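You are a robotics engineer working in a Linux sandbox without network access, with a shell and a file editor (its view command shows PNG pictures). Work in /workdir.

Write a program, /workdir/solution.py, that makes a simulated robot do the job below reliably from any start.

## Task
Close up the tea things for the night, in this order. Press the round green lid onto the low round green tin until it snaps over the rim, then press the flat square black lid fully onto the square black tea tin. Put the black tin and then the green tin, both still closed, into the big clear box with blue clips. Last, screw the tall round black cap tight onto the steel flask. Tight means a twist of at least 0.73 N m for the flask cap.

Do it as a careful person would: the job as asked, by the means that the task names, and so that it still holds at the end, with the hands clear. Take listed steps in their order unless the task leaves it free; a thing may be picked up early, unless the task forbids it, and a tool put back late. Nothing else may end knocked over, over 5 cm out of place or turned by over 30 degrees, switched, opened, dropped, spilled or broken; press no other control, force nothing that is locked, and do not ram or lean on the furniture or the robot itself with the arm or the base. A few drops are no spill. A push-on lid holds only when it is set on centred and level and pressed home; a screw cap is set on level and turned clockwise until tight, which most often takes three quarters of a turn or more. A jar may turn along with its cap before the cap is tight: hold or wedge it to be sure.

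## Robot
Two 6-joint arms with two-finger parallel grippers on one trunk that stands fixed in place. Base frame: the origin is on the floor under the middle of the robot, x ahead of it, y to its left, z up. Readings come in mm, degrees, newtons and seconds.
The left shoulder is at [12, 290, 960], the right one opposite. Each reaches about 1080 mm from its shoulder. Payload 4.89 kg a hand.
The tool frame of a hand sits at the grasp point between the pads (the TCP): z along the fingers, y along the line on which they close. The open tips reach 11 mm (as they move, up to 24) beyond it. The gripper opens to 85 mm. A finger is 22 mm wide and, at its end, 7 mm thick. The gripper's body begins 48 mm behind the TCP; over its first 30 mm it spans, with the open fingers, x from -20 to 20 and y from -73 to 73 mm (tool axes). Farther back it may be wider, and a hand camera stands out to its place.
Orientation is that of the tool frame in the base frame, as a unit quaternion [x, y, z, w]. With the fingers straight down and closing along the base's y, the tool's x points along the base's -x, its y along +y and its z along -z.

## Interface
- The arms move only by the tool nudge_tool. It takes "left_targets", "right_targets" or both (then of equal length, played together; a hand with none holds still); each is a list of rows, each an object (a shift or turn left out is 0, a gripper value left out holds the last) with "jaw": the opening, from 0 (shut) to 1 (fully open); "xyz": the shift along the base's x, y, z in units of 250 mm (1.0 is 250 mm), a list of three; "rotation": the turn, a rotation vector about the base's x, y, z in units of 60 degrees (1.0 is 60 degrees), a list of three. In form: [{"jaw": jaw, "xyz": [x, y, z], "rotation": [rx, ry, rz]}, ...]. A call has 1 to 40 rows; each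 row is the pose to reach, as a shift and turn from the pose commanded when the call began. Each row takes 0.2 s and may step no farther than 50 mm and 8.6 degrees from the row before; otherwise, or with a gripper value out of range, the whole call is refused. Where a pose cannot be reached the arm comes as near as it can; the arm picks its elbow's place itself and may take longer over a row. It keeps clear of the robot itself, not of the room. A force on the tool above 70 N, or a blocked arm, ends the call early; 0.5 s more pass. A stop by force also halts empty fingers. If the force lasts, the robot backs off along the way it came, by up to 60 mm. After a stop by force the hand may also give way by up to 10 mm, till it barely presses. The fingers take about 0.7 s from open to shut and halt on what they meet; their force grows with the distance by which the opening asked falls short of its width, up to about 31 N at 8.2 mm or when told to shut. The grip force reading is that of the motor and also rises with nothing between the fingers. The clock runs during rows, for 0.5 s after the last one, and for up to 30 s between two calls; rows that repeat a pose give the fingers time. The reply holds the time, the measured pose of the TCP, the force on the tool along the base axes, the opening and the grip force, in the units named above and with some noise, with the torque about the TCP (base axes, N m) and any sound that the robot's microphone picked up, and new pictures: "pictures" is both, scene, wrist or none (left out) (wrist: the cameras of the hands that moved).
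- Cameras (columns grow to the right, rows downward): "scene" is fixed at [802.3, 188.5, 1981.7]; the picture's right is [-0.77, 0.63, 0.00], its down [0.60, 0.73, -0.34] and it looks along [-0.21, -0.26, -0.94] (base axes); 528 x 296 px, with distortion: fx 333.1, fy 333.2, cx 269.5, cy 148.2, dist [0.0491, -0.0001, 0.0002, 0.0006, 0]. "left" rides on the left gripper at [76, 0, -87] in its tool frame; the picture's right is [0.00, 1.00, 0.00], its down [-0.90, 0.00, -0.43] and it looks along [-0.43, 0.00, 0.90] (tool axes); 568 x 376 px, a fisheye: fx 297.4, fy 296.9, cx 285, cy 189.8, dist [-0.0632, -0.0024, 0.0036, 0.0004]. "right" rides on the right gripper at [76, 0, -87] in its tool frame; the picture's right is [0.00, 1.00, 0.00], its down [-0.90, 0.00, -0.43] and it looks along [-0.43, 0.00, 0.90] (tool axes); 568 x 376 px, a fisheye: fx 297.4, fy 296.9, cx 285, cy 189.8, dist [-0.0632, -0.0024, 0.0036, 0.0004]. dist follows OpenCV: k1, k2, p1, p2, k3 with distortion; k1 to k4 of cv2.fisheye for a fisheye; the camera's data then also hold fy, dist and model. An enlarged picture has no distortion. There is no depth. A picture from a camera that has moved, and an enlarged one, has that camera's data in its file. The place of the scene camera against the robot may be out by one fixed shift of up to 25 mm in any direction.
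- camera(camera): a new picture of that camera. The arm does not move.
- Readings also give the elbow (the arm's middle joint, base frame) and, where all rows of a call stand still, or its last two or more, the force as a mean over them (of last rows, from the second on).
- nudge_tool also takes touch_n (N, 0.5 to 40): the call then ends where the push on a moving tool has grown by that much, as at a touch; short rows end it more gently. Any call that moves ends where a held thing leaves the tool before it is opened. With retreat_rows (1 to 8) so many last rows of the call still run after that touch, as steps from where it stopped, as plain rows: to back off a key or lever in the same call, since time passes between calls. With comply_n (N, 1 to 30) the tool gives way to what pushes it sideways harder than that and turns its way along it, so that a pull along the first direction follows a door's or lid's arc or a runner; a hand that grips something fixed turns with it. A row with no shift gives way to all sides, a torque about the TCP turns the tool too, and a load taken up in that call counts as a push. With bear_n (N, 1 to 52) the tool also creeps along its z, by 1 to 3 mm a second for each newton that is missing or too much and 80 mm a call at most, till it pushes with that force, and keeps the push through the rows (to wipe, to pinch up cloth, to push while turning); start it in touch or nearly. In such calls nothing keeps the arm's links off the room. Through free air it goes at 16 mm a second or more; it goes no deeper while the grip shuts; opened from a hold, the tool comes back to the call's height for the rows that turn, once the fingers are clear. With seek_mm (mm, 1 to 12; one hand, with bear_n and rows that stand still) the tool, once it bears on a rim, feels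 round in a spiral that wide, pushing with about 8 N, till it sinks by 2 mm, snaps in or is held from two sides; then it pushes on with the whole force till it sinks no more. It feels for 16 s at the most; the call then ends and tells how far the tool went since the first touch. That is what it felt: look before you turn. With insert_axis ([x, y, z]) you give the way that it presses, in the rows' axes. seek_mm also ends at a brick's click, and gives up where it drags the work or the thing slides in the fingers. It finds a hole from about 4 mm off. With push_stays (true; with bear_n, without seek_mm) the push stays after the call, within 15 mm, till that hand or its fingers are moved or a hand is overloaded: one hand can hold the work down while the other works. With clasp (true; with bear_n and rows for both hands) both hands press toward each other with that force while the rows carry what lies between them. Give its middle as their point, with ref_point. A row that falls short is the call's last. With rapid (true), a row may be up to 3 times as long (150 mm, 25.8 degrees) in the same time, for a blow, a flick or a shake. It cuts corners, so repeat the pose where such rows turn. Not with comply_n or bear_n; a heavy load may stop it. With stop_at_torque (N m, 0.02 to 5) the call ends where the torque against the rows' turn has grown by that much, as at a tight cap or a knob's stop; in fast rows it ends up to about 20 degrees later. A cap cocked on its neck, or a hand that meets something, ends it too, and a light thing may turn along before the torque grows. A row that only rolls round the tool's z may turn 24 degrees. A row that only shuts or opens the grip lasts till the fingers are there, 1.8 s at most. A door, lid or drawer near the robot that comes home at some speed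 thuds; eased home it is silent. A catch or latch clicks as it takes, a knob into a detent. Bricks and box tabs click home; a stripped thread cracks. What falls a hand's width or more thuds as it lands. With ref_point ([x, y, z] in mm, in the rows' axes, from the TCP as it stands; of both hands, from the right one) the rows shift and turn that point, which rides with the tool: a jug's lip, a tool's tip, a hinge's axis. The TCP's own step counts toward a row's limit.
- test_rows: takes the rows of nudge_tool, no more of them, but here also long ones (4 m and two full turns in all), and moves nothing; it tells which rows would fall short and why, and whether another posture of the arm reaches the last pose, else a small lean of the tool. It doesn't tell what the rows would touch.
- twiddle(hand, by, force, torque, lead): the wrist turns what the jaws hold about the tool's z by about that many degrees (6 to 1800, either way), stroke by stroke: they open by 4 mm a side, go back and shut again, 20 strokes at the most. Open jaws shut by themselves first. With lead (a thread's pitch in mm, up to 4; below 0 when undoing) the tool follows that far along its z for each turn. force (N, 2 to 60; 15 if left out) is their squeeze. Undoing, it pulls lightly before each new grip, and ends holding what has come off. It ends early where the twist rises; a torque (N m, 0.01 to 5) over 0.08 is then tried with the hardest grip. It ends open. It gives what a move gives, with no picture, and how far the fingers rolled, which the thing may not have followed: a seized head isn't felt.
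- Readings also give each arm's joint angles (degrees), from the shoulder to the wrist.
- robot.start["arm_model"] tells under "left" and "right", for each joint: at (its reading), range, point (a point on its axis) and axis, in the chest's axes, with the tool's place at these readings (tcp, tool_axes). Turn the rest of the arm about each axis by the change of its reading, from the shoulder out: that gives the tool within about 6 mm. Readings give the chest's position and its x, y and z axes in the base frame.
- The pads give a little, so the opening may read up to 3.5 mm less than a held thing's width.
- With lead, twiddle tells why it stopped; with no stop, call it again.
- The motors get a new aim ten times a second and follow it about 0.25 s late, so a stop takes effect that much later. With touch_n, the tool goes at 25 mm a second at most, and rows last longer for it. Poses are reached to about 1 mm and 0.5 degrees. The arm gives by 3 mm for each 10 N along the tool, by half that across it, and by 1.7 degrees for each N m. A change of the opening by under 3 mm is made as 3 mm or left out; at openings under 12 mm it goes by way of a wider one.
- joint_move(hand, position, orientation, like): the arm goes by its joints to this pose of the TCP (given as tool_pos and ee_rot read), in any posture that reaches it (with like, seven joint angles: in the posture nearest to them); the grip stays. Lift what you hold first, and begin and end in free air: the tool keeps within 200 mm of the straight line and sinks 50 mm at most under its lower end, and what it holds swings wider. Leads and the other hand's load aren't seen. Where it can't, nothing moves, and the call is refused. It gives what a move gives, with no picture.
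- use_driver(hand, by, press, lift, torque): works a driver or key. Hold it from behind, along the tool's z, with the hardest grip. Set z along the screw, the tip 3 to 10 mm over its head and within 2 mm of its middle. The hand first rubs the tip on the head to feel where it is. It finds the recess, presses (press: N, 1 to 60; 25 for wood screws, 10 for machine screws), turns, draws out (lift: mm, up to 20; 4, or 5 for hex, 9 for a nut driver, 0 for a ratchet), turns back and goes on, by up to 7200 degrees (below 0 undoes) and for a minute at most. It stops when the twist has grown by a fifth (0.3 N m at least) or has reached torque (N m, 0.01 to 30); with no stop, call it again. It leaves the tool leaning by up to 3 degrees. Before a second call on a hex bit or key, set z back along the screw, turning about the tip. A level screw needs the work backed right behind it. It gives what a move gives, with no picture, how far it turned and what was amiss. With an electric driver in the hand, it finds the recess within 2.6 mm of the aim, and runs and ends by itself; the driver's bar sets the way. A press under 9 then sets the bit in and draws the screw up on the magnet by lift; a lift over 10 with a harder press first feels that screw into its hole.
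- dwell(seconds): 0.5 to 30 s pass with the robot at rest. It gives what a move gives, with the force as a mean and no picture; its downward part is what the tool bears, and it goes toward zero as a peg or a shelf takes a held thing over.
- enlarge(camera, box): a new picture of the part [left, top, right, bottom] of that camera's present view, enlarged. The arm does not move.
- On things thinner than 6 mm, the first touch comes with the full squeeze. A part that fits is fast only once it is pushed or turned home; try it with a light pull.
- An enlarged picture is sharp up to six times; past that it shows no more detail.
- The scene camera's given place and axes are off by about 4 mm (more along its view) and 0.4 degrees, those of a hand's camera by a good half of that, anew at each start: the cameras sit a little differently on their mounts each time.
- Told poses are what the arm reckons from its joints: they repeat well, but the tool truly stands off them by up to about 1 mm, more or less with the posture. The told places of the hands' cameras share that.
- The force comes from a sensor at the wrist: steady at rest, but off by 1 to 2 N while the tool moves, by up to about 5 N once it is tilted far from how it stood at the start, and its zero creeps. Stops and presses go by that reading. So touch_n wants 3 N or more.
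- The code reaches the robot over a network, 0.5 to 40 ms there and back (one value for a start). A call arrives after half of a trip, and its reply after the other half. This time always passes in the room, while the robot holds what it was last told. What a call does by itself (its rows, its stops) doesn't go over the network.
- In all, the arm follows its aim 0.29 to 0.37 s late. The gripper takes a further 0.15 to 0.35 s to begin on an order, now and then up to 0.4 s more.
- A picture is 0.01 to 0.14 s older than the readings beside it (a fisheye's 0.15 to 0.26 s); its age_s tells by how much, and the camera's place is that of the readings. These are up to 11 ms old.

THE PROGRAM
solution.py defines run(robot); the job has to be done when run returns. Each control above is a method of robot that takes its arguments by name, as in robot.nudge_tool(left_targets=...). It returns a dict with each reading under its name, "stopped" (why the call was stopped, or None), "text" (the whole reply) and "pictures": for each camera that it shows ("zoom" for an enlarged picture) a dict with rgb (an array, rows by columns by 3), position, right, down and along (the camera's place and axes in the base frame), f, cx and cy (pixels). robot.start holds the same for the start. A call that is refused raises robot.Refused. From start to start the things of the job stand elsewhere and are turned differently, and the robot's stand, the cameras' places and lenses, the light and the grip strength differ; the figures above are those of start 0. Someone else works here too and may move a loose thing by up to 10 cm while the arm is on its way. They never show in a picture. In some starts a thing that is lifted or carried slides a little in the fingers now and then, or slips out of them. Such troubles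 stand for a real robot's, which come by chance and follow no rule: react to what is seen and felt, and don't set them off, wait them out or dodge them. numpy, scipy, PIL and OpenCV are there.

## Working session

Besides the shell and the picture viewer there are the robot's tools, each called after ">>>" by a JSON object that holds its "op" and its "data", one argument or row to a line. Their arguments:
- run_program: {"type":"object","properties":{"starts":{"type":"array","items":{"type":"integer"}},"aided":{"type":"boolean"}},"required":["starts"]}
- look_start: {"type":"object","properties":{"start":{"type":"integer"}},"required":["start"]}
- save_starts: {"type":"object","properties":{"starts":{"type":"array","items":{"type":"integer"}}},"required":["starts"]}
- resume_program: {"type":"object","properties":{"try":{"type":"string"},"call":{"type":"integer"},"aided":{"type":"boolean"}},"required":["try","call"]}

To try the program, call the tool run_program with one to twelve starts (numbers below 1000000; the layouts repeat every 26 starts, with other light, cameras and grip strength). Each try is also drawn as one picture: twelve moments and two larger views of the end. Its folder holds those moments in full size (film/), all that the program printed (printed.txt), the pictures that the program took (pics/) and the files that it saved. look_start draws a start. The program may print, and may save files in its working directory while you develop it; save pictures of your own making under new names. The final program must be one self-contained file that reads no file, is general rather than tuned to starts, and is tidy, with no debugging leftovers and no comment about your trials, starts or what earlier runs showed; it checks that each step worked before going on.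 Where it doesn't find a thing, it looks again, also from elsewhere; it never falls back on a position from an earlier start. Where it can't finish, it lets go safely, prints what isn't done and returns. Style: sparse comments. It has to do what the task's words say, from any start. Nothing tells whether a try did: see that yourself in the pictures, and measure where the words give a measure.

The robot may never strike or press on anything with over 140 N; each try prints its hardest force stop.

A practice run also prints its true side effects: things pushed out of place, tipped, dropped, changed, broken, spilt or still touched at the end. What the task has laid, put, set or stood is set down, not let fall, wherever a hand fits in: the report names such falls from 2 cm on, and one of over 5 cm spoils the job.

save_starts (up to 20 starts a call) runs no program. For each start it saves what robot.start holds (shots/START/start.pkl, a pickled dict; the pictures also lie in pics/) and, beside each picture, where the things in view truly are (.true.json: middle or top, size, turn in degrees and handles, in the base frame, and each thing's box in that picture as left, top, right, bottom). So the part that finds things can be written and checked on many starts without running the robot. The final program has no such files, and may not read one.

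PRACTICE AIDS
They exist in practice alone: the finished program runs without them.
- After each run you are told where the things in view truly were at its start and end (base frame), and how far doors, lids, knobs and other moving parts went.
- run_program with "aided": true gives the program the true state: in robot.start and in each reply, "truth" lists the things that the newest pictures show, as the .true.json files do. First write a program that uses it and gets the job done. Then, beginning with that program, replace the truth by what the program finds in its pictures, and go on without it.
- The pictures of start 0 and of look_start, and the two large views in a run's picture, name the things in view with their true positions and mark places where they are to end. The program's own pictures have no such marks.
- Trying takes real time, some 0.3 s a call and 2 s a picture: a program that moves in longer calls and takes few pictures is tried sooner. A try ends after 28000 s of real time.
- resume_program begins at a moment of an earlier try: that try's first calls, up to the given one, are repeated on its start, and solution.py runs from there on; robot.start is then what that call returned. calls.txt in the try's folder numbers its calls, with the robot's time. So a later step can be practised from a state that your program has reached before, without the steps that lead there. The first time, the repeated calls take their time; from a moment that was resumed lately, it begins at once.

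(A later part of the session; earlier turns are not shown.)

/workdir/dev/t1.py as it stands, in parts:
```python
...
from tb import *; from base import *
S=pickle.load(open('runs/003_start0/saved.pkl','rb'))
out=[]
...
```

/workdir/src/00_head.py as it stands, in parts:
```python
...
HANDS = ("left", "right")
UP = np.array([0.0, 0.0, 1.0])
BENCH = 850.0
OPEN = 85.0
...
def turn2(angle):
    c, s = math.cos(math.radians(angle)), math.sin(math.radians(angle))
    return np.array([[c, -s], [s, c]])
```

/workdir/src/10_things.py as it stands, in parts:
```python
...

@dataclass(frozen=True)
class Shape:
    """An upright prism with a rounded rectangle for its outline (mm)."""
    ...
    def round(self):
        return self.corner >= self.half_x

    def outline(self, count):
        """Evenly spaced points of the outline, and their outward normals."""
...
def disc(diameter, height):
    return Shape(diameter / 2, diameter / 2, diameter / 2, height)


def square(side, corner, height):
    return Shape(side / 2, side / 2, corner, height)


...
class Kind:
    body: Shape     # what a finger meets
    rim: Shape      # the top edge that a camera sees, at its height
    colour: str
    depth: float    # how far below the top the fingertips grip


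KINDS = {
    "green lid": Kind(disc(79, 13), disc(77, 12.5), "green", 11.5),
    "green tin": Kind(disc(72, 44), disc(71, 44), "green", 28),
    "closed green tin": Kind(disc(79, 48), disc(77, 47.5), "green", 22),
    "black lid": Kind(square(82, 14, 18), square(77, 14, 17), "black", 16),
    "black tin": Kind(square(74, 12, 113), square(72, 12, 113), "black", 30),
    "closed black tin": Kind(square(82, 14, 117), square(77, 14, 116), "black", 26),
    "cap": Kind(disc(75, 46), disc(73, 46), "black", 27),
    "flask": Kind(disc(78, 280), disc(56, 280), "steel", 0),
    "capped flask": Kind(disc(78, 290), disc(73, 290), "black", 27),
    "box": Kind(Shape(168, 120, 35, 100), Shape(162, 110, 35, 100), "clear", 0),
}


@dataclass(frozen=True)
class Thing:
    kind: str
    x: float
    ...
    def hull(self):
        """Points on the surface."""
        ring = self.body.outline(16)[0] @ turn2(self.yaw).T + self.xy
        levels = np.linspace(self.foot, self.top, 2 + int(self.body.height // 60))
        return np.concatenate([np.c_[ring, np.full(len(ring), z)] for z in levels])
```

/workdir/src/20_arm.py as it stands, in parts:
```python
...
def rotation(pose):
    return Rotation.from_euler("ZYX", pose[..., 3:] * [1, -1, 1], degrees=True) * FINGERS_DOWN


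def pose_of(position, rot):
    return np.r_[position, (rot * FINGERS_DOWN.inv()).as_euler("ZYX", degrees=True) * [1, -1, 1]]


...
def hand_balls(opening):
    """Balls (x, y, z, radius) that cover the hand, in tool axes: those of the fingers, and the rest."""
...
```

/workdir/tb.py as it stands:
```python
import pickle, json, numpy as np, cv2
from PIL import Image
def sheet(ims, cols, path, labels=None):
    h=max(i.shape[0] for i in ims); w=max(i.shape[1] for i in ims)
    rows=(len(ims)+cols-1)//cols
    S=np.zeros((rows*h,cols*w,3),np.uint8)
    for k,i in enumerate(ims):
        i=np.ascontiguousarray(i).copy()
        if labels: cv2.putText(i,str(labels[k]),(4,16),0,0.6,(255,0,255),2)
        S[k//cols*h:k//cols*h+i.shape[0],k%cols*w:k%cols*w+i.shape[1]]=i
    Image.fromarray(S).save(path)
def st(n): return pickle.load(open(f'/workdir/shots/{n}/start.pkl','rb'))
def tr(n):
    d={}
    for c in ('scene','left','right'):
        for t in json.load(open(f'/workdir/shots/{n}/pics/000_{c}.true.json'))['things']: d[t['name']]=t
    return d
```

View /workdir/pics/a.png

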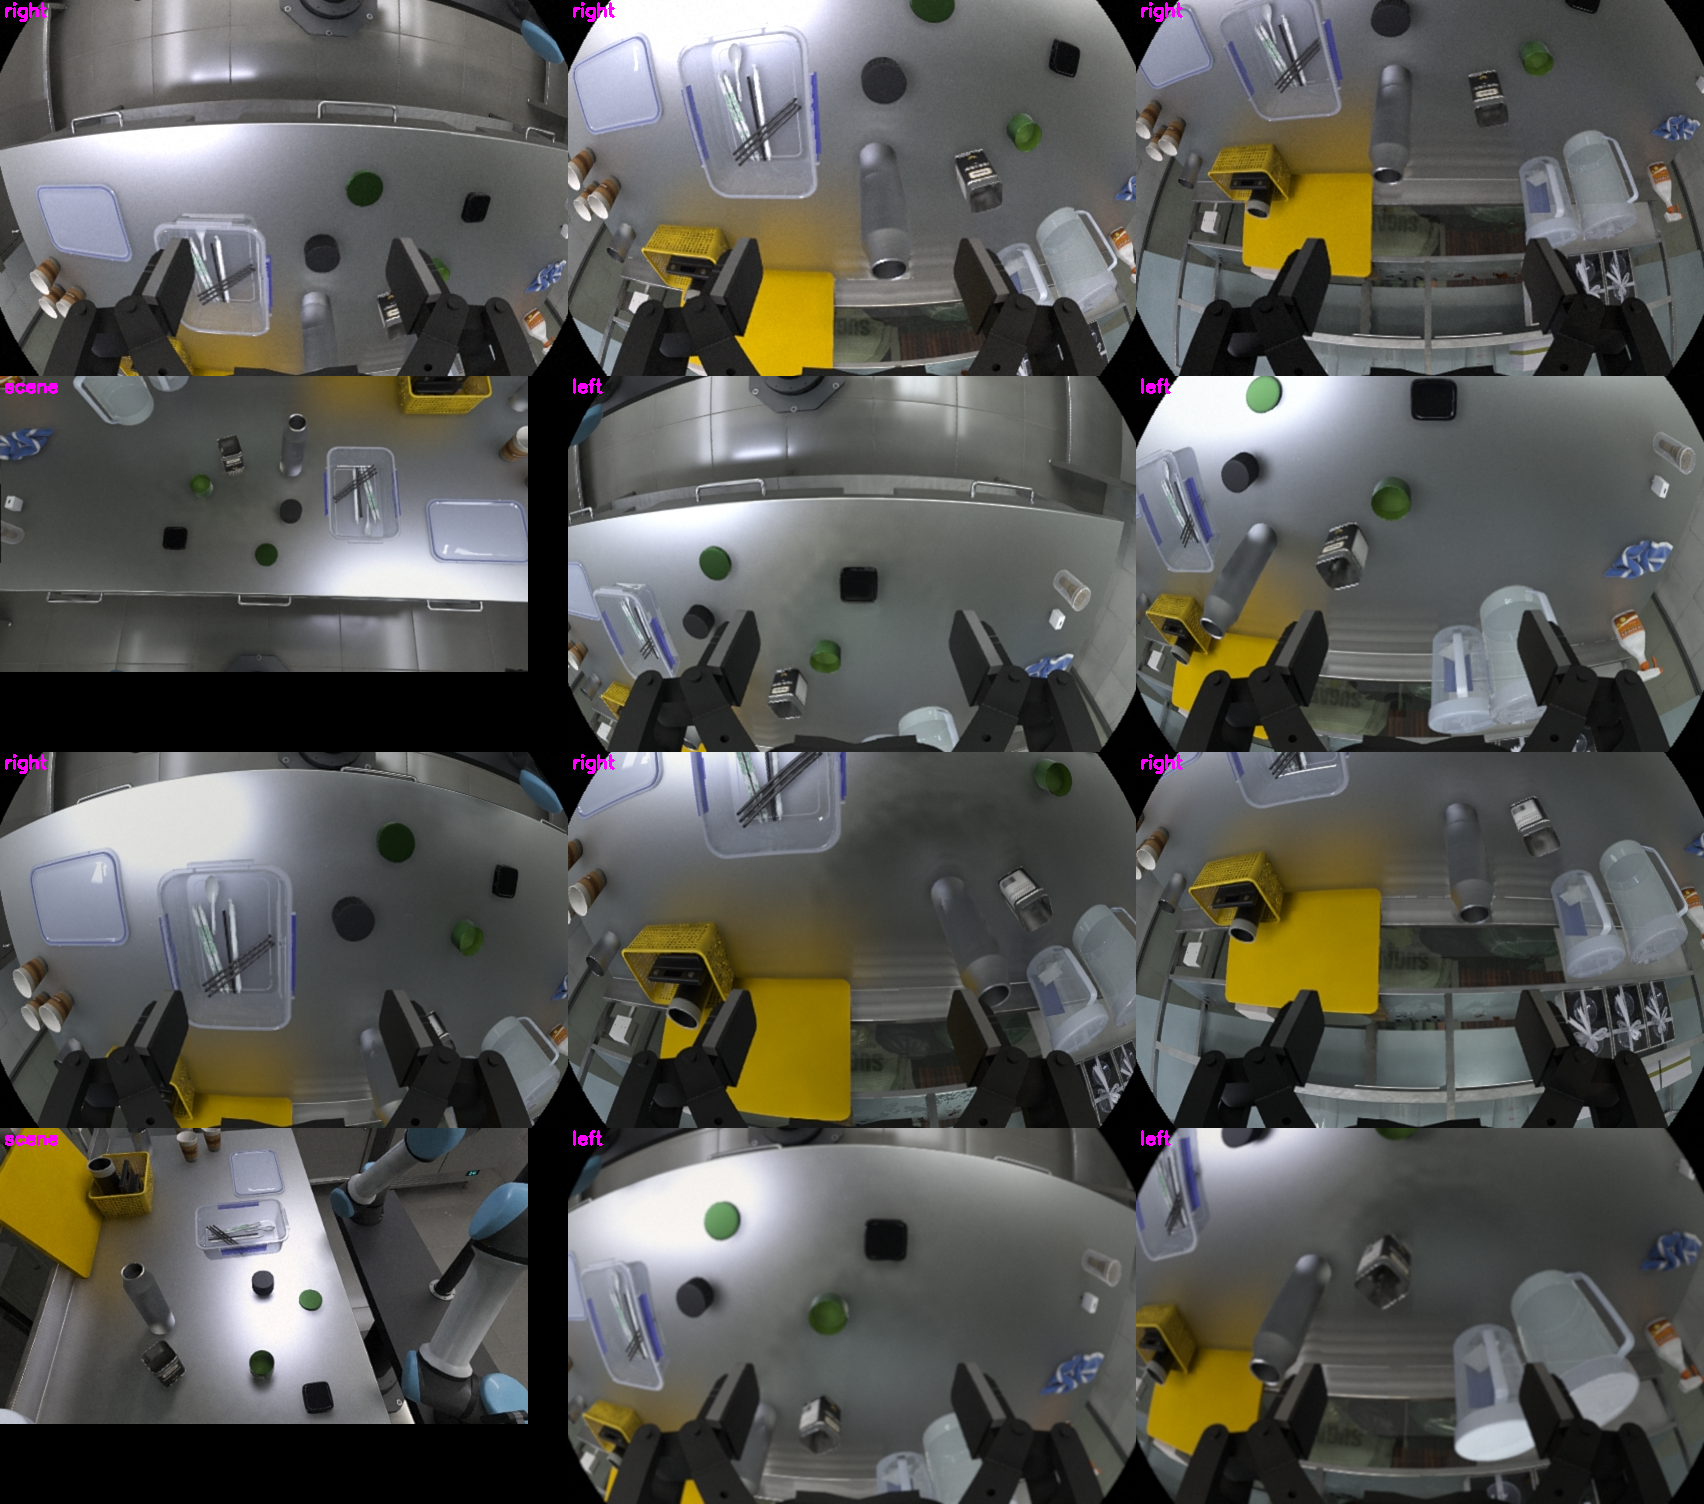

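```bash
cd /workdir; cat > src/40_vision.py <<'E'


# ---------------------------------------------------------------- pictures

class View:
    """A picture with its camera. `mount` is the camera's estimated error: a turn (degrees) and a shift."""

    def __init__(self, picture, mount, hand_pose=None, opening=OPEN):
        self.camera, self.mount, self.hand_pose = picture, mount, hand_pose
        self.position = np.asarray(picture["position"], float)
        self.axes = np.array([picture["right"], picture["down"], picture["along"]], float)
        self.colour = cv2.GaussianBlur(picture["rgb"].astype(np.float32), (0, 0), 0.7)
        self.tone = np.log(self.colour + 14)
        slope = np.hypot(cv2.Sobel(self.tone, -1, 1, 0), cv2.Sobel(self.tone, -1, 0, 1)) / 8
        self.contrast = np.sqrt((slope ** 2).mean(2))
        self.free = np.zeros(self.contrast.shape, np.uint8)
        self.free[2:-2, 2:-2] = 1
        if hand_pose is not None:
            rows, columns = np.indices(self.free.shape)
            self.free[np.hypot(columns - picture["cx"], rows - picture["cy"]) > 0.94 * picture["f"]] = 0
            links = [(0, s * y, z, 15) for s in (-1, 1) for y, z in ((opening / 2 + 4, -30), (38, -42), (26, -55))]
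            for ball in np.concatenate([*hand_balls(opening), links]):
                if ball[2] > -75:
                    centre = hand_pose[:3] + rotation(hand_pose).apply(ball[:3])
                    radius = picture["f"] * (ball[3] + 1.5) / np.linalg.norm(centre - self.position)
                    cv2.circle(self.free, np.int32(self.project(centre)).tolist(), int(radius), 0, -1)

    def project(self, points, mount=None):
        mount = self.mount if mount is None else mount
        axes = Rotation.from_rotvec(mount[:3], degrees=True).as_matrix() @ self.axes
        x, y, z = np.moveaxis((points - self.position) @ axes.T + mount[3:], -1, 0)
        c, k = self.camera, self.camera.get("dist", np.zeros(5))
        if c.get("model") == "fisheye":
            r = np.hypot(x, y) + 1e-9
            t = np.minimum(np.arctan2(r, z), 1.3)
            scale = t * (1 + t * t * (k[0] + t * t * (k[1] + t * t * (k[2] + t * t * k[3])))) / r
            a, b = x * scale, y * scale
        else:
            a, b = np.clip(x / np.maximum(z, 1), -2, 2), np.clip(y / np.maximum(z, 1), -2, 2)
            r2 = a * a + b * b
            scale = 1 + r2 * (k[0] + r2 * (k[1] + r2 * k[4]))
            a, b = (a * scale + 2 * k[2] * a * b + k[3] * (r2 + 2 * a * a),
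                    b * scale + 2 * k[3] * a * b + k[2] * (r2 + 2 * b * b))
        return np.stack([c["cx"] + c["f"] * a, c["cy"] + c.get("fy", c["f"]) * b], -1)

    @staticmethod
    def read(image, pixels):
        pixels = pixels.astype(np.float32)
        return cv2.remap(image, pixels[..., 0], pixels[..., 1], cv2.INTER_LINEAR)

    def hide(self, points):
        """Mask what lies behind these points' hull."""
        cv2.fillConvexPoly(self.free, cv2.convexHull(np.int32(self.project(points))), 0)


def colour_match(name, rgb, around):
    """How well a mean colour, and the grey level around it, fit a kind of thing (0 to 1)."""
    red, green, blue = np.moveaxis(rgb, -1, 0)
    total = red + green + blue + 12
    greenness = (green - np.maximum(red, blue)) / total
    chroma = (rgb.max(-1) - rgb.min(-1)) / total
    shade = total / (3 * around + 12)
    if name == "green":
        return np.clip((greenness - 0.025) / 0.05, 0, 1)
    plain = np.clip((0.075 - greenness) / 0.03, 0, 1) * np.clip((0.26 - chroma) / 0.08, 0, 1)
    if name == "black":
        return plain * np.clip((0.9 - shade) / 0.25, 0, 1)
    return plain * np.clip((1.35 - shade) / 0.4, 0, 1) if name == "hollow" else plain


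def search(views, kind, low, high, cell=2.5, foot=BENCH, best=4):
    """The likeliest places of a kind of thing in a region, as (score, Thing): where the pictures,
    laid into the plane of its rim, show that rim and its colour."""
    rim, colour = KINDS[kind].rim, KINDS[kind].colour
    half = int(math.hypot(rim.half_x, rim.half_y) / cell) + 8
    xs, ys = (np.arange(a - half * cell, b + half * cell, cell) for a, b in zip(low, high))
    plane = np.stack(np.broadcast_arrays(xs[:, None], ys, foot + rim.height), -1)
    grid = np.arange(-half, half + 1) * cell
    radius = np.hypot(*np.meshgrid(grid, grid))

    def blend(image, kernel):
        return cv2.filter2D(image, -1, (kernel / kernel.sum()).astype(np.float32), borderType=cv2.BORDER_CONSTANT)

    edges, seen = np.zeros(plane.shape[:2] + (2,), np.float32), np.zeros(plane.shape[:2], np.float32)
    match, weight = seen.copy(), seen.copy()
    for view in views:
        pixels = view.project(plane)
        free = cv2.erode(view.read(view.free, pixels), np.ones((3, 3))).astype(np.float32)
        if not free.any():
            continue
        pixel = np.linalg.norm(view.position - plane.mean((0, 1))) / view.camera["f"]
        tone = view.read(cv2.GaussianBlur(view.tone, (0, 0), max(0.3, 0.4 * cell / pixel)), pixels)
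        gx, gy = cv2.Sobel(tone, -1, 0, 1), cv2.Sobel(tone, -1, 1, 0)
        doubled = np.stack([(gx * gx - gy * gy).sum(2), (2 * gx * gy).sum(2)], -1)
        contrast = cv2.dilate(view.contrast, np.ones((int(cell / pixel) + 1,) * 2))
        strength = view.read(contrast ** 2 / (contrast ** 2 + 0.03 ** 2), pixels)
        edges += doubled * (free * strength / (np.linalg.norm(doubled, axis=2) + 1e-6))[..., None]
        seen += free
        inside, ring = radius < 0.8 * rim.half_y, abs(radius - rim.half_x - 14) < 6
        rgb, cover = view.read(view.colour, pixels) * free[..., None], blend(free, inside)
        around = blend(rgb.mean(2), ring) / (blend(free, ring) + 1e-3)
        match += cover * colour_match(colour, blend(rgb, inside) / (cover[..., None] + 1e-3), around)
        weight += cover
    match = np.maximum(match, 0) / np.maximum(weight, 0.3)

    period = 90 if rim.half_x == rim.half_y else 180
    yaws = [0.0] if rim.round else np.arange(-period / 2, period / 2, 3.0 if period == 180 else 6.0)
    points, normals = rim.outline(int(16 * (rim.half_x + rim.half_y) / cell))
    scores = []
    for yaw in yaws:
        at = tuple(np.round(points @ turn2(yaw).T / cell + half).astype(int).T)
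        facing = 2 * (np.arctan2(normals[:, 1], normals[:, 0]) + math.radians(yaw))
        kernels = np.zeros((3, len(grid), len(grid)), np.float32)
        for kernel, values in zip(kernels, (np.cos(facing), np.sin(facing), 1.0)):
            np.add.at(kernel, at, values / len(points))
        along, across, cover = (cv2.filter2D(image, -1, kernel, borderType=cv2.BORDER_CONSTANT)
                                for image, kernel in zip((edges[..., 0], edges[..., 1], seen), kernels))
        scores.append((along + across) / np.maximum(cover + 0.15 * (len(views) - 1), 0.7))
    scores = np.array(scores)[:, half:-half, half:-half]
    peak = scores.max(0) * match[half:-half, half:-half]
    found = []
    for _ in range(best):
        i, j = np.unravel_index(peak.argmax(), peak.shape)
        if peak[i, j] <= 0:
            break
        found.append((float(peak[i, j]), Thing(kind, xs[half + i], ys[half + j], yaws[scores[:, i, j].argmax()], foot)))
        cv2.circle(peak, (int(j), int(i)), int(35 / cell), 0, -1)
    return found
E
sed -i 's/"black tin": Kind(square(74, 12, 113), square(72, 12, 113), "black"/"black tin": Kind(square(74, 12, 113), square(72, 12, 113), "hollow"/; s/disc(56, 280), "steel"/disc(52, 280), "hollow"/' src/10_things.py
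cat > dev/load.py <<'E'
import sys, glob, time; sys.path[:0]=['/workdir','/workdir/dev']
from tb import *
exec(''.join(open(f).read() for f in sorted(glob.glob('/workdir/src/[0-9]*.py'))))
np.set_printoptions(precision=2,suppress=True,linewidth=200)
def mkview(s, mounts=None):
    tag,p,l=s
    if p.get('model')!='fisheye': return View(p,np.zeros(6))
    h=min(HANDS,key=lambda h:np.linalg.norm(np.array(l[h+'_tool_pos'])-p['position']))
    v=View(p,np.zeros(6) if mounts is None else mounts[h],pose_of(l[h+'_tool_pos'],Rotation.from_quat(l[h+'_ee_rot'])),l[h+'_grip_width'])
    v.hand=h
    return v
def layout(n):
    t=tr(n%26); bx,by=t['clip box']['centre'][:2]
    T=lambda k,n:Thing(k,*t[n]['centre'][:2],t[n]['yaw'])
    return {'green lid':Thing('green lid',bx-196,by+310),'black lid':Thing('black lid',bx-146,by+620),'cap':Thing('cap',bx-46,by+230),
      'green tin':T('green tin','matcha tin'),'black tin':T('black tin','tea tin'),'flask':T('flask','steel flask'),'box':Thing('box',bx+4,by)}
E
cat > dev/t2.py <<'E'
from load import *
S=pickle.load(open('runs/012_start35/saved.pkl','rb'))
V=[mkview(s) for s in S]
def ortho(v,z,x0,x1,y0,y1,c):
    xs=np.arange(x1,x0,-c); ys=np.arange(y1,y0,-c)
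    P=np.stack(np.broadcast_arrays(xs[:,None],ys,z),-1)
    im=v.read(v.camera['rgb'],v.project(P)).copy()
    return im
a=V[3].camera['rgb'].copy(); a[V[3].free==0,0]=160
ims=[a]
for z in (850,1130):
    im=ortho(V[8],z,700,1300,100,900,1.5)
    for x in range(700,1300,100): cv2.line(im,(0,int((1300-x)/1.5)),(600,int((1300-x)/1.5)),(255,255,0)); cv2.putText(im,str(x),(0,int((1300-x)/1.5)),0,.4,(255,0,0))
    for y in range(100,900,100): cv2.line(im,(int((900-y)/1.5),0),(int((900-y)/1.5),600),(255,255,0)); cv2.putText(im,str(y),(int((900-y)/1.5),12),0,.4,(255,0,0))
    ims.append(im)
B=[mkview(s) for s in pickle.load(open('runs/005_start13/saved.pkl','rb'))[:2]]
for v,z in ((B[1],950),(B[1],854),(B[0],854)):
    im=ortho(v,z,550,950,-400,-100,.8); 
    for x in range(-200,200,50): cv2.line(im,(0,int((200-x)/.8)),(600,int((200-x)/.8)),(255,255,0)); cv2.putText(im,str(x),(0,int((200-x)/.8)),0,.4,(255,0,0))
    for y in range(-150,150,50): cv2.line(im,(int((150-y)/.8),0),(int((150-y)/.8),600),(255,255,0)); cv2.putText(im,str(y),(int((150-y)/.8),12),0,.4,(255,0,0))
    ims.append(im)
sheet(ims,3,'pics/a.png')
E
python3 dev/t2.py
```

```text
Traceback (most recent call last):
  File "/workdir/dev/t2.py", line 3, in <module>
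    V=[mkview(s) for s in S]
       ~~~~~~^^^
  File "/workdir/dev/load.py", line 8, in mkview
    h=min(HANDS,key=lambda h:np.linalg.norm(np.array(l[h+'_tool_pos'])-p['position']))
  File "/workdir/dev/load.py", line 8, in <lambda>
    h=min(HANDS,key=lambda h:np.linalg.norm(np.array(l[h+'_tool_pos'])-p['position']))
                                                     ~^^^^^^^^^^^^^^^
KeyError: 'left_tool_pos'
```

View /workdir/pics/a.png

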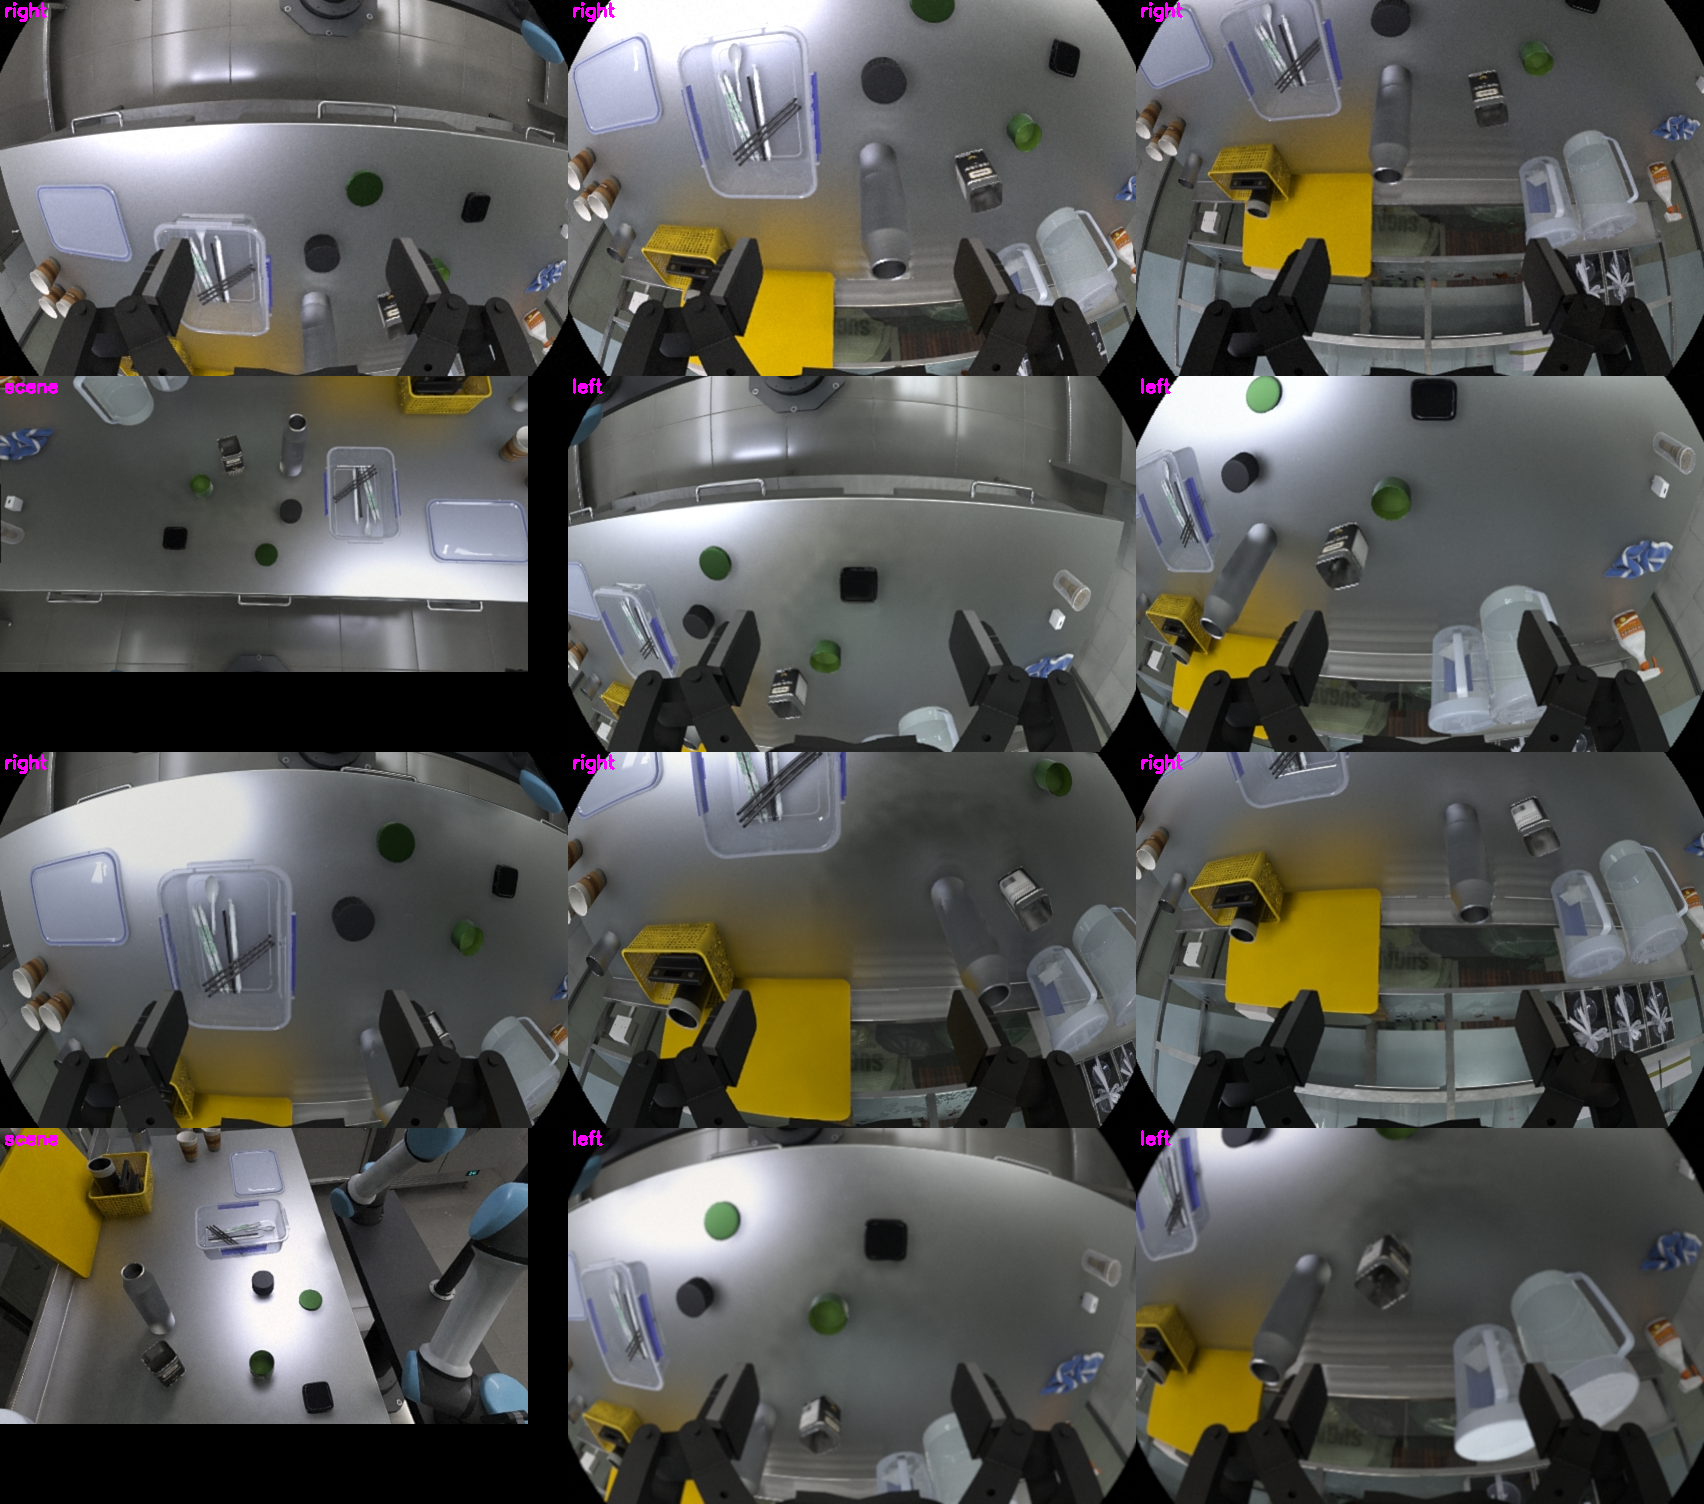

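```bash
cd /workdir; rm pics/a.png; python3 - <<'E'
s=open('src/40_vision.py').read()
s=s.replace('''class View:
''','''LENS = np.array([76.0, 0.0, -87.0])
LENS_AXES = np.array([[0, 1, 0], [-0.902, 0, -0.432], [-0.432, 0, 0.902]])


class View:
''',1)
s=s.replace('''picture, mount, hand_pose=None, opening=OPEN):
        self.camera, self.mount, self.hand_pose = picture, mount, hand_pose''','''picture, mount, opening=None):
        self.camera, self.mount = picture, mount''')
s=s.replace("if hand_pose is not None:","if opening is not None:")
s=s.replace("centre = hand_pose[:3] + rotation(hand_pose).apply(ball[:3])","centre = self.position + LENS_AXES @ (ball[:3] - LENS) @ self.axes")
open('src/40_vision.py','w').write(s)
s=open('dev/load.py').read()
a=s.index('def mkview'); e=s.index('def layout')
s=s[:a]+'''def mkview(s, mount=None, opening=85):
    tag,p,l=s
    return View(p,np.zeros(6) if mount is None else mount, opening if p.get('model')=='fisheye' else None)
'''+s[e:]
open('dev/load.py','w').write(s)
E
python3 dev/t2.py
```

```text
(no output)
```

View /workdir/pics/a.png

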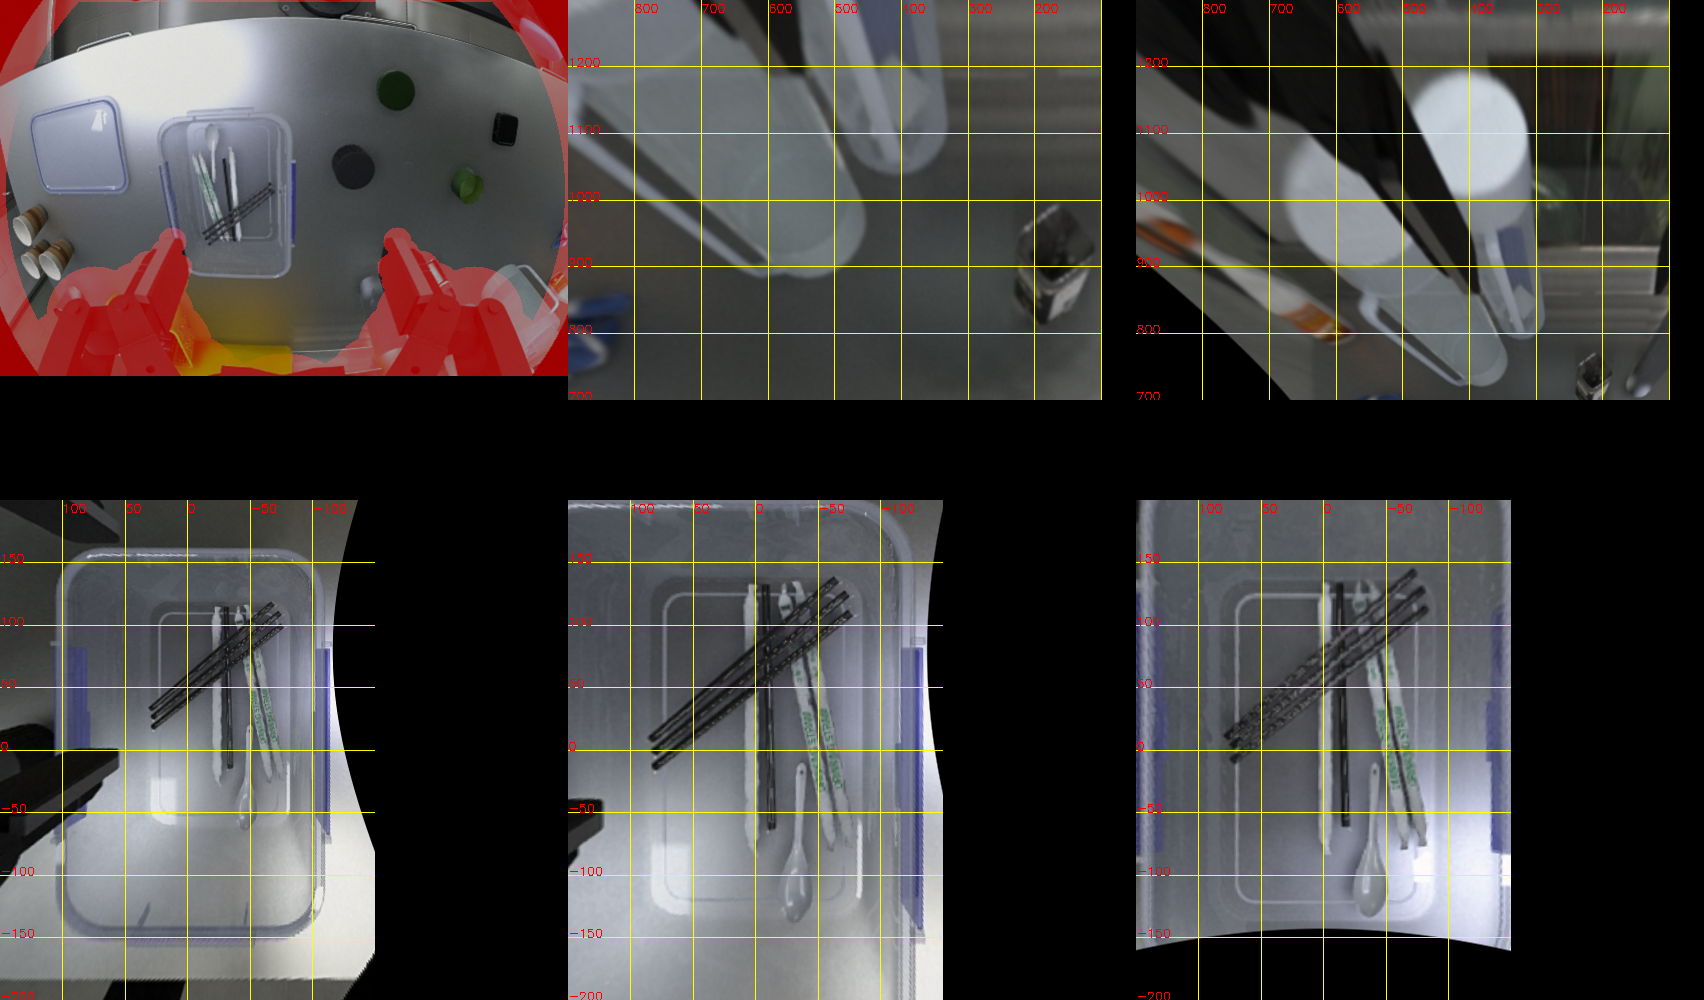

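```bash
cd /workdir; cat >> src/40_vision.py <<'E'


def outline_points(kind, turn, top, eye, count=120):
    """The sharpest edge of a thing whose top face has this turn (a matrix) and middle, in the thing's
    own axes: the rim, or the lower edge where a dark wall faces the eye. Also the outward normals."""
    spec = KINDS[kind]
    points, normals = (np.c_[a, np.zeros(count)] for a in spec.rim.outline(count))
    if spec.skirt:
        facing = (((eye - top) @ turn - points) * normals).sum(1) > 0
        points[facing] += spec.flare * normals[facing] - spec.skirt * UP
    return points, normals


def find_edges(view, points, normals, reach):
    """For each point, the pixel of the best edge within `reach` mm across the outline, the direction
    across it, and a weight that is 0 where no edge shows."""
    pixels = view.project(points)
    tangent = view.project(points + np.cross(normals, np.cross(normals[0], normals[len(normals) // 4]))) - pixels
    across = tangent[:, ::-1] * [1, -1] / np.linalg.norm(tangent, axis=1, keepdims=True)
    scale = ((view.project(points + normals) - pixels) * across).sum(1)
    across *= np.sign(scale)[:, None]
    span = max(1.5, reach * np.median(np.abs(scale)))
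    offsets = np.arange(-math.ceil(span) - 3, math.ceil(span) + 3.01, 0.25)
    probes = pixels[:, None] + offsets[:, None] * across[:, None]
    sideways = 0.9 * across[:, None, ::-1] * [1, -1]
    profile = sum(view.read(view.tone, probes + k * sideways) for k in (-1, 0, 1)) / 3
    slope = 4 * gaussian_filter1d(profile, 2.0, axis=1, order=1)
    power = np.sqrt((slope ** 2).mean(2))
    peaks = (power >= np.roll(power, 1, 1)) & (power > np.roll(power, -1, 1)) & (np.abs(offsets) <= span)
    merit = peaks * np.sqrt(power) * np.exp(-0.5 * (offsets / span) ** 2)
    row, at = np.arange(len(points)), np.clip(merit.argmax(1), 1, len(offsets) - 2)
    before, here, after = (power[row, at + k] for k in (-1, 0, 1))
    offset = offsets[at] + 0.125 * np.clip((before - after) / np.minimum(before - 2 * here + after, -1e-9), -1, 1)
    visible = view.read(view.free, pixels)[:, 0].astype(bool) if pixels.ndim == 3 else view.read(view.free, pixels[None])[0] > 0
    weight = visible * merit.any(1) * np.clip((here - 0.012) / 0.04, 0, 1)
    return pixels + offset[:, None] * across, across, weight, visible


def fit_outline(views, kind, place, start, spread, reaches=(5.0, 2.5, 1.2), own_mounts=False):
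    """Fit parameters so that a thing's outline lies on the pictures' edges. `place` makes the turn and
    the middle of its top face of them; `spread` is how far each may plausibly be from `start`. With
    `own_mounts` the last six are the camera's mount. Gives them, and the share of the outline that fits."""
    start, spread = np.array(start, float), np.array(spread, float)
    params = start.copy()
    for reach in reaches:
        turn, top = place(params)
        found = []
        for view in views:
            if own_mounts:
                view.mount = params[-6:]
            points, normals = outline_points(kind, turn, top, view.position)
            found.append((view, points, *find_edges(view, points @ turn.T + top, normals @ turn.T, reach)))

        def misses(p):
            turn, top = place(p)
            return np.concatenate([((view.project(points @ turn.T + top, p[-6:] if own_mounts else None) - edges)
                                    * across).sum(1) for view, points, edges, across, _, _ in found])

        weight, visible = (np.concatenate([f[i] for f in found]) for i in (4, 5))
        soft = 0.6 * reach

        def residuals(p):
            miss = misses(p)
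            return np.r_[0.4 * weight * miss / np.sqrt(1 + (miss / soft) ** 2) ** 0.8, (p - start) / spread]

        params = least_squares(residuals, params, x_scale=np.minimum(spread, 1.0), max_nfev=15).x
    fits = (weight > 0.2) & (np.abs(misses(params)) < 1.3)
    return params, fits.sum() / max(visible.sum(), 0.5 * len(visible))


def turn3(yaw, tilt_x=0.0, tilt_y=0.0):
    return Rotation.from_euler("ZXY", [yaw, tilt_x, tilt_y], degrees=True).as_matrix()


def refine(views, thing):
    """The exact place of a standing thing, and how well its outline fits."""
    z = thing.foot + thing.rim.height
    (x, y, yaw), quality = fit_outline(
        views, thing.kind, lambda p: (turn3(p[2]), np.r_[p[:2], z]),
        [thing.x, thing.y, thing.yaw], [20, 20, 0.01 if thing.rim.round else 20])
    return replace(thing, x=x, y=y, yaw=yaw), quality
E
python3 - <<'E'
s=open('/workdir/src/40_vision.py').read()
s=s.replace("visible = view.read(view.free, pixels)[:, 0].astype(bool) if pixels.ndim == 3 else view.read(view.free, pixels[None])[0] > 0","visible = view.read(view.free, pixels[None])[0] > 0")
open('/workdir/src/40_vision.py','w').write(s)
s=open('/workdir/src/10_things.py').read()
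a=s.index('    depth: float'); e=s.index('@dataclass(frozen=True)\nclass Thing')
s=s[:a]+'''    depth: float    # how far below the top the fingertips grip
    skirt: float = 0.0  # the height of a dark wall under the rim
    flare: float = 0.0  # how much wider that wall is at its lower edge


KINDS = {
    "green lid": Kind(disc(79, 13), disc(77, 13), "green", 11.5),
    "green tin": Kind(disc(72, 44), disc(71, 44), "green", 28),
    "closed green tin": Kind(disc(79, 48), disc(77, 48), "green", 22),
    "black lid": Kind(square(82, 14, 18), square(80, 16, 17), "black", 16, 17),
    "black tin": Kind(square(74, 12, 113), square(72, 12, 113), "hollow", 30),
    "closed black tin": Kind(square(82, 14, 116), square(80, 16, 115), "black", 26, 17),
    "cap": Kind(disc(75, 46), disc(73, 46), "black", 27, 46),
    "flask": Kind(disc(78, 280), disc(52, 280), "hollow", 0),
    "capped flask": Kind(disc(78, 307), disc(73, 307), "black", 27, 46),
    "box": Kind(Shape(170, 118, 35, 100), Shape(153, 103, 38, 100), "clear", 0),
}


'''+s[e:]
open('/workdir/src/10_things.py','w').write(s)
E
cat > dev/t3.py <<'E'
from load import *
S=pickle.load(open('runs/003_start0/saved.pkl','rb'))
L=layout(0)
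def draw(v,kind,turn,top,z=3,reach=1.5):
    pts,nr=outline_points(kind,turn,top,v.position)
    P=pts@turn.T+top; u=v.project(P); c=u.mean(0).astype(int); r=int(np.abs(u-c).max())+12; z=420/(2*r)
    M=np.array([[z,0,-(c[0]-r)*z],[0,z,-(c[1]-r)*z]])
    im=cv2.warpAffine(v.camera['rgb'],M,(420,420),flags=cv2.INTER_CUBIC); im=(255*(im/255.)**.6).astype(np.uint8)
    e,a,w,vis=find_edges(v,P,nr@turn.T,reach)
    for p,q,ww in zip(u,e,w):
        cv2.circle(im,np.int32((M@np.r_[p,1])*16).tolist(),12,(255,0,0),-1,cv2.LINE_AA,4)
    return im
if __name__=='__main__':
  ims=[]; mount=np.zeros(6)
  for tag,kind in (('glid','green lid'),('gtin','green tin'),('btin','black tin'),('blid','black lid')):
    V=[mkview(s,mount) for s in S if s[0]==tag]; t=L[kind]; K0=KINDS[kind]
    res=[]
    for d in np.arange(-3,3.1,.5):
      for dc in ((0,) if t.rim.round else (-3,0,3)):
        r=K0.rim; KINDS[kind]=replace(K0,rim=Shape(r.half_x+d/2,r.half_y+d/2,r.corner+d/2+dc,r.height))
        p,q=fit_outline(V,kind,lambda p:(turn3(p[2]),np.r_[p[:2],850+r.height+p[3]]),[t.x,t.y,t.yaw,0,*mount],[20,20,20,3,.3,.3,.3,2.5,2.5,2.5],reaches=(5,2.5,1.2,.8),own_mounts=True)
        res.append((q,d,dc,p,KINDS[kind]))
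    res.sort(key=lambda r:-r[0])
    for q,d,dc,p,_ in res[:5]: print(kind,round(q,2),2*r.half_x+d,dc,p-np.r_[t.x,t.y,t.yaw,np.zeros(7)])
    q,d,dc,p,KINDS[kind]=res[0]
    for v in V: v.mount=p[-6:]
    ims+=[draw(V[i],kind,turn3(p[2]),np.r_[p[:2],850+r.height+p[3]]) for i in (0,2)]
  sheet(ims,4,'pics/a.png')
E
rm -f pics/a.png; time python3 dev/t3.py
```

```text
green lid 0.98 75.5 0 [ 0.1   0.31 -0.35  2.89 -0.17 -0.2  -0.07 -1.06 -3.6  -3.84]
green lid 0.98 76.0 0 [ 0.11  0.29 -0.49  2.38 -0.13 -0.23 -0.09 -0.98 -3.27 -3.29]
green lid 0.98 76.5 0 [ 0.12  0.27 -0.7   1.87 -0.08 -0.25 -0.1  -0.94 -2.88 -2.72]
green lid 0.98 77.0 0 [ 0.13  0.24 -1.6   1.36  0.01 -0.24 -0.09 -0.96 -2.39 -2.11]
green lid 0.97 75.0 0 [ 0.09  0.31 -0.34  3.42 -0.16 -0.16 -0.05 -1.17 -3.81 -4.37]
green tin 0.93 70.0 0 [ 0.45  0.44 -0.51  2.71  0.14 -0.15 -0.04 -1.29 -1.99 -3.03]
green tin 0.91 69.5 0 [ 0.43  0.44 -0.36  3.26  0.12 -0.12 -0.03 -1.37 -2.3  -3.61]
green tin 0.91 70.5 0 [ 0.47  0.43 -1.68  2.15  0.17 -0.18 -0.06 -1.22 -1.66 -2.45]
green tin 0.9 69.0 0 [ 0.42  0.44 -0.33  3.82  0.1  -0.09 -0.01 -1.42 -2.63 -4.18]
green tin 0.9 68.5 0 [ 0.42  0.44 -0.3   4.37  0.06 -0.08 -0.01 -1.45 -2.98 -4.76]
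black tin 0.97 69.5 3 [-0.26  0.19 -0.51  2.53 -0.05 -0.26 -0.1  -1.02 -2.46 -3.15]
black tin 0.97 69.0 3 [-0.26  0.2  -0.53  3.07 -0.11 -0.26 -0.1  -1.05 -2.85 -3.75]
black tin 0.97 70.0 3 [-0.25  0.2  -0.5   2.01  0.02 -0.25 -0.1  -1.03 -2.08 -2.56]
black tin 0.97 70.5 3 [-0.24  0.23 -0.51  1.48  0.07 -0.23 -0.09 -1.08 -1.74 -1.99]
black tin 0.96 71.0 3 [-0.23  0.23 -0.51  0.93  0.08 -0.21 -0.08 -1.13 -1.46 -1.43]
black lid 0.94 77.0 0 [ 0.02  0.27 -0.17 -0.39  0.2  -0.09 -0.01 -1.41 -1.15 -0.27]
black lid 0.92 77.5 0 [-0.    0.29 -0.18 -0.91  0.2  -0.06  0.01 -1.52 -0.9   0.25]
black lid 0.9 78.0 0 [-0.02  0.31 -0.18 -1.48  0.21 -0.03  0.02 -1.61 -0.68  0.8 ]
black lid 0.87 77.0 3 [ 0.04  0.27 -0.21 -0.19  0.18 -0.08 -0.01 -1.42 -1.23 -0.46]
black lid 0.87 77.5 3 [ 0.01  0.28 -0.22 -0.82  0.19 -0.06  0.   -1.51 -1.    0.13]
real	0m15.783s
user	0m15.731s
sys	0m0.180s
```

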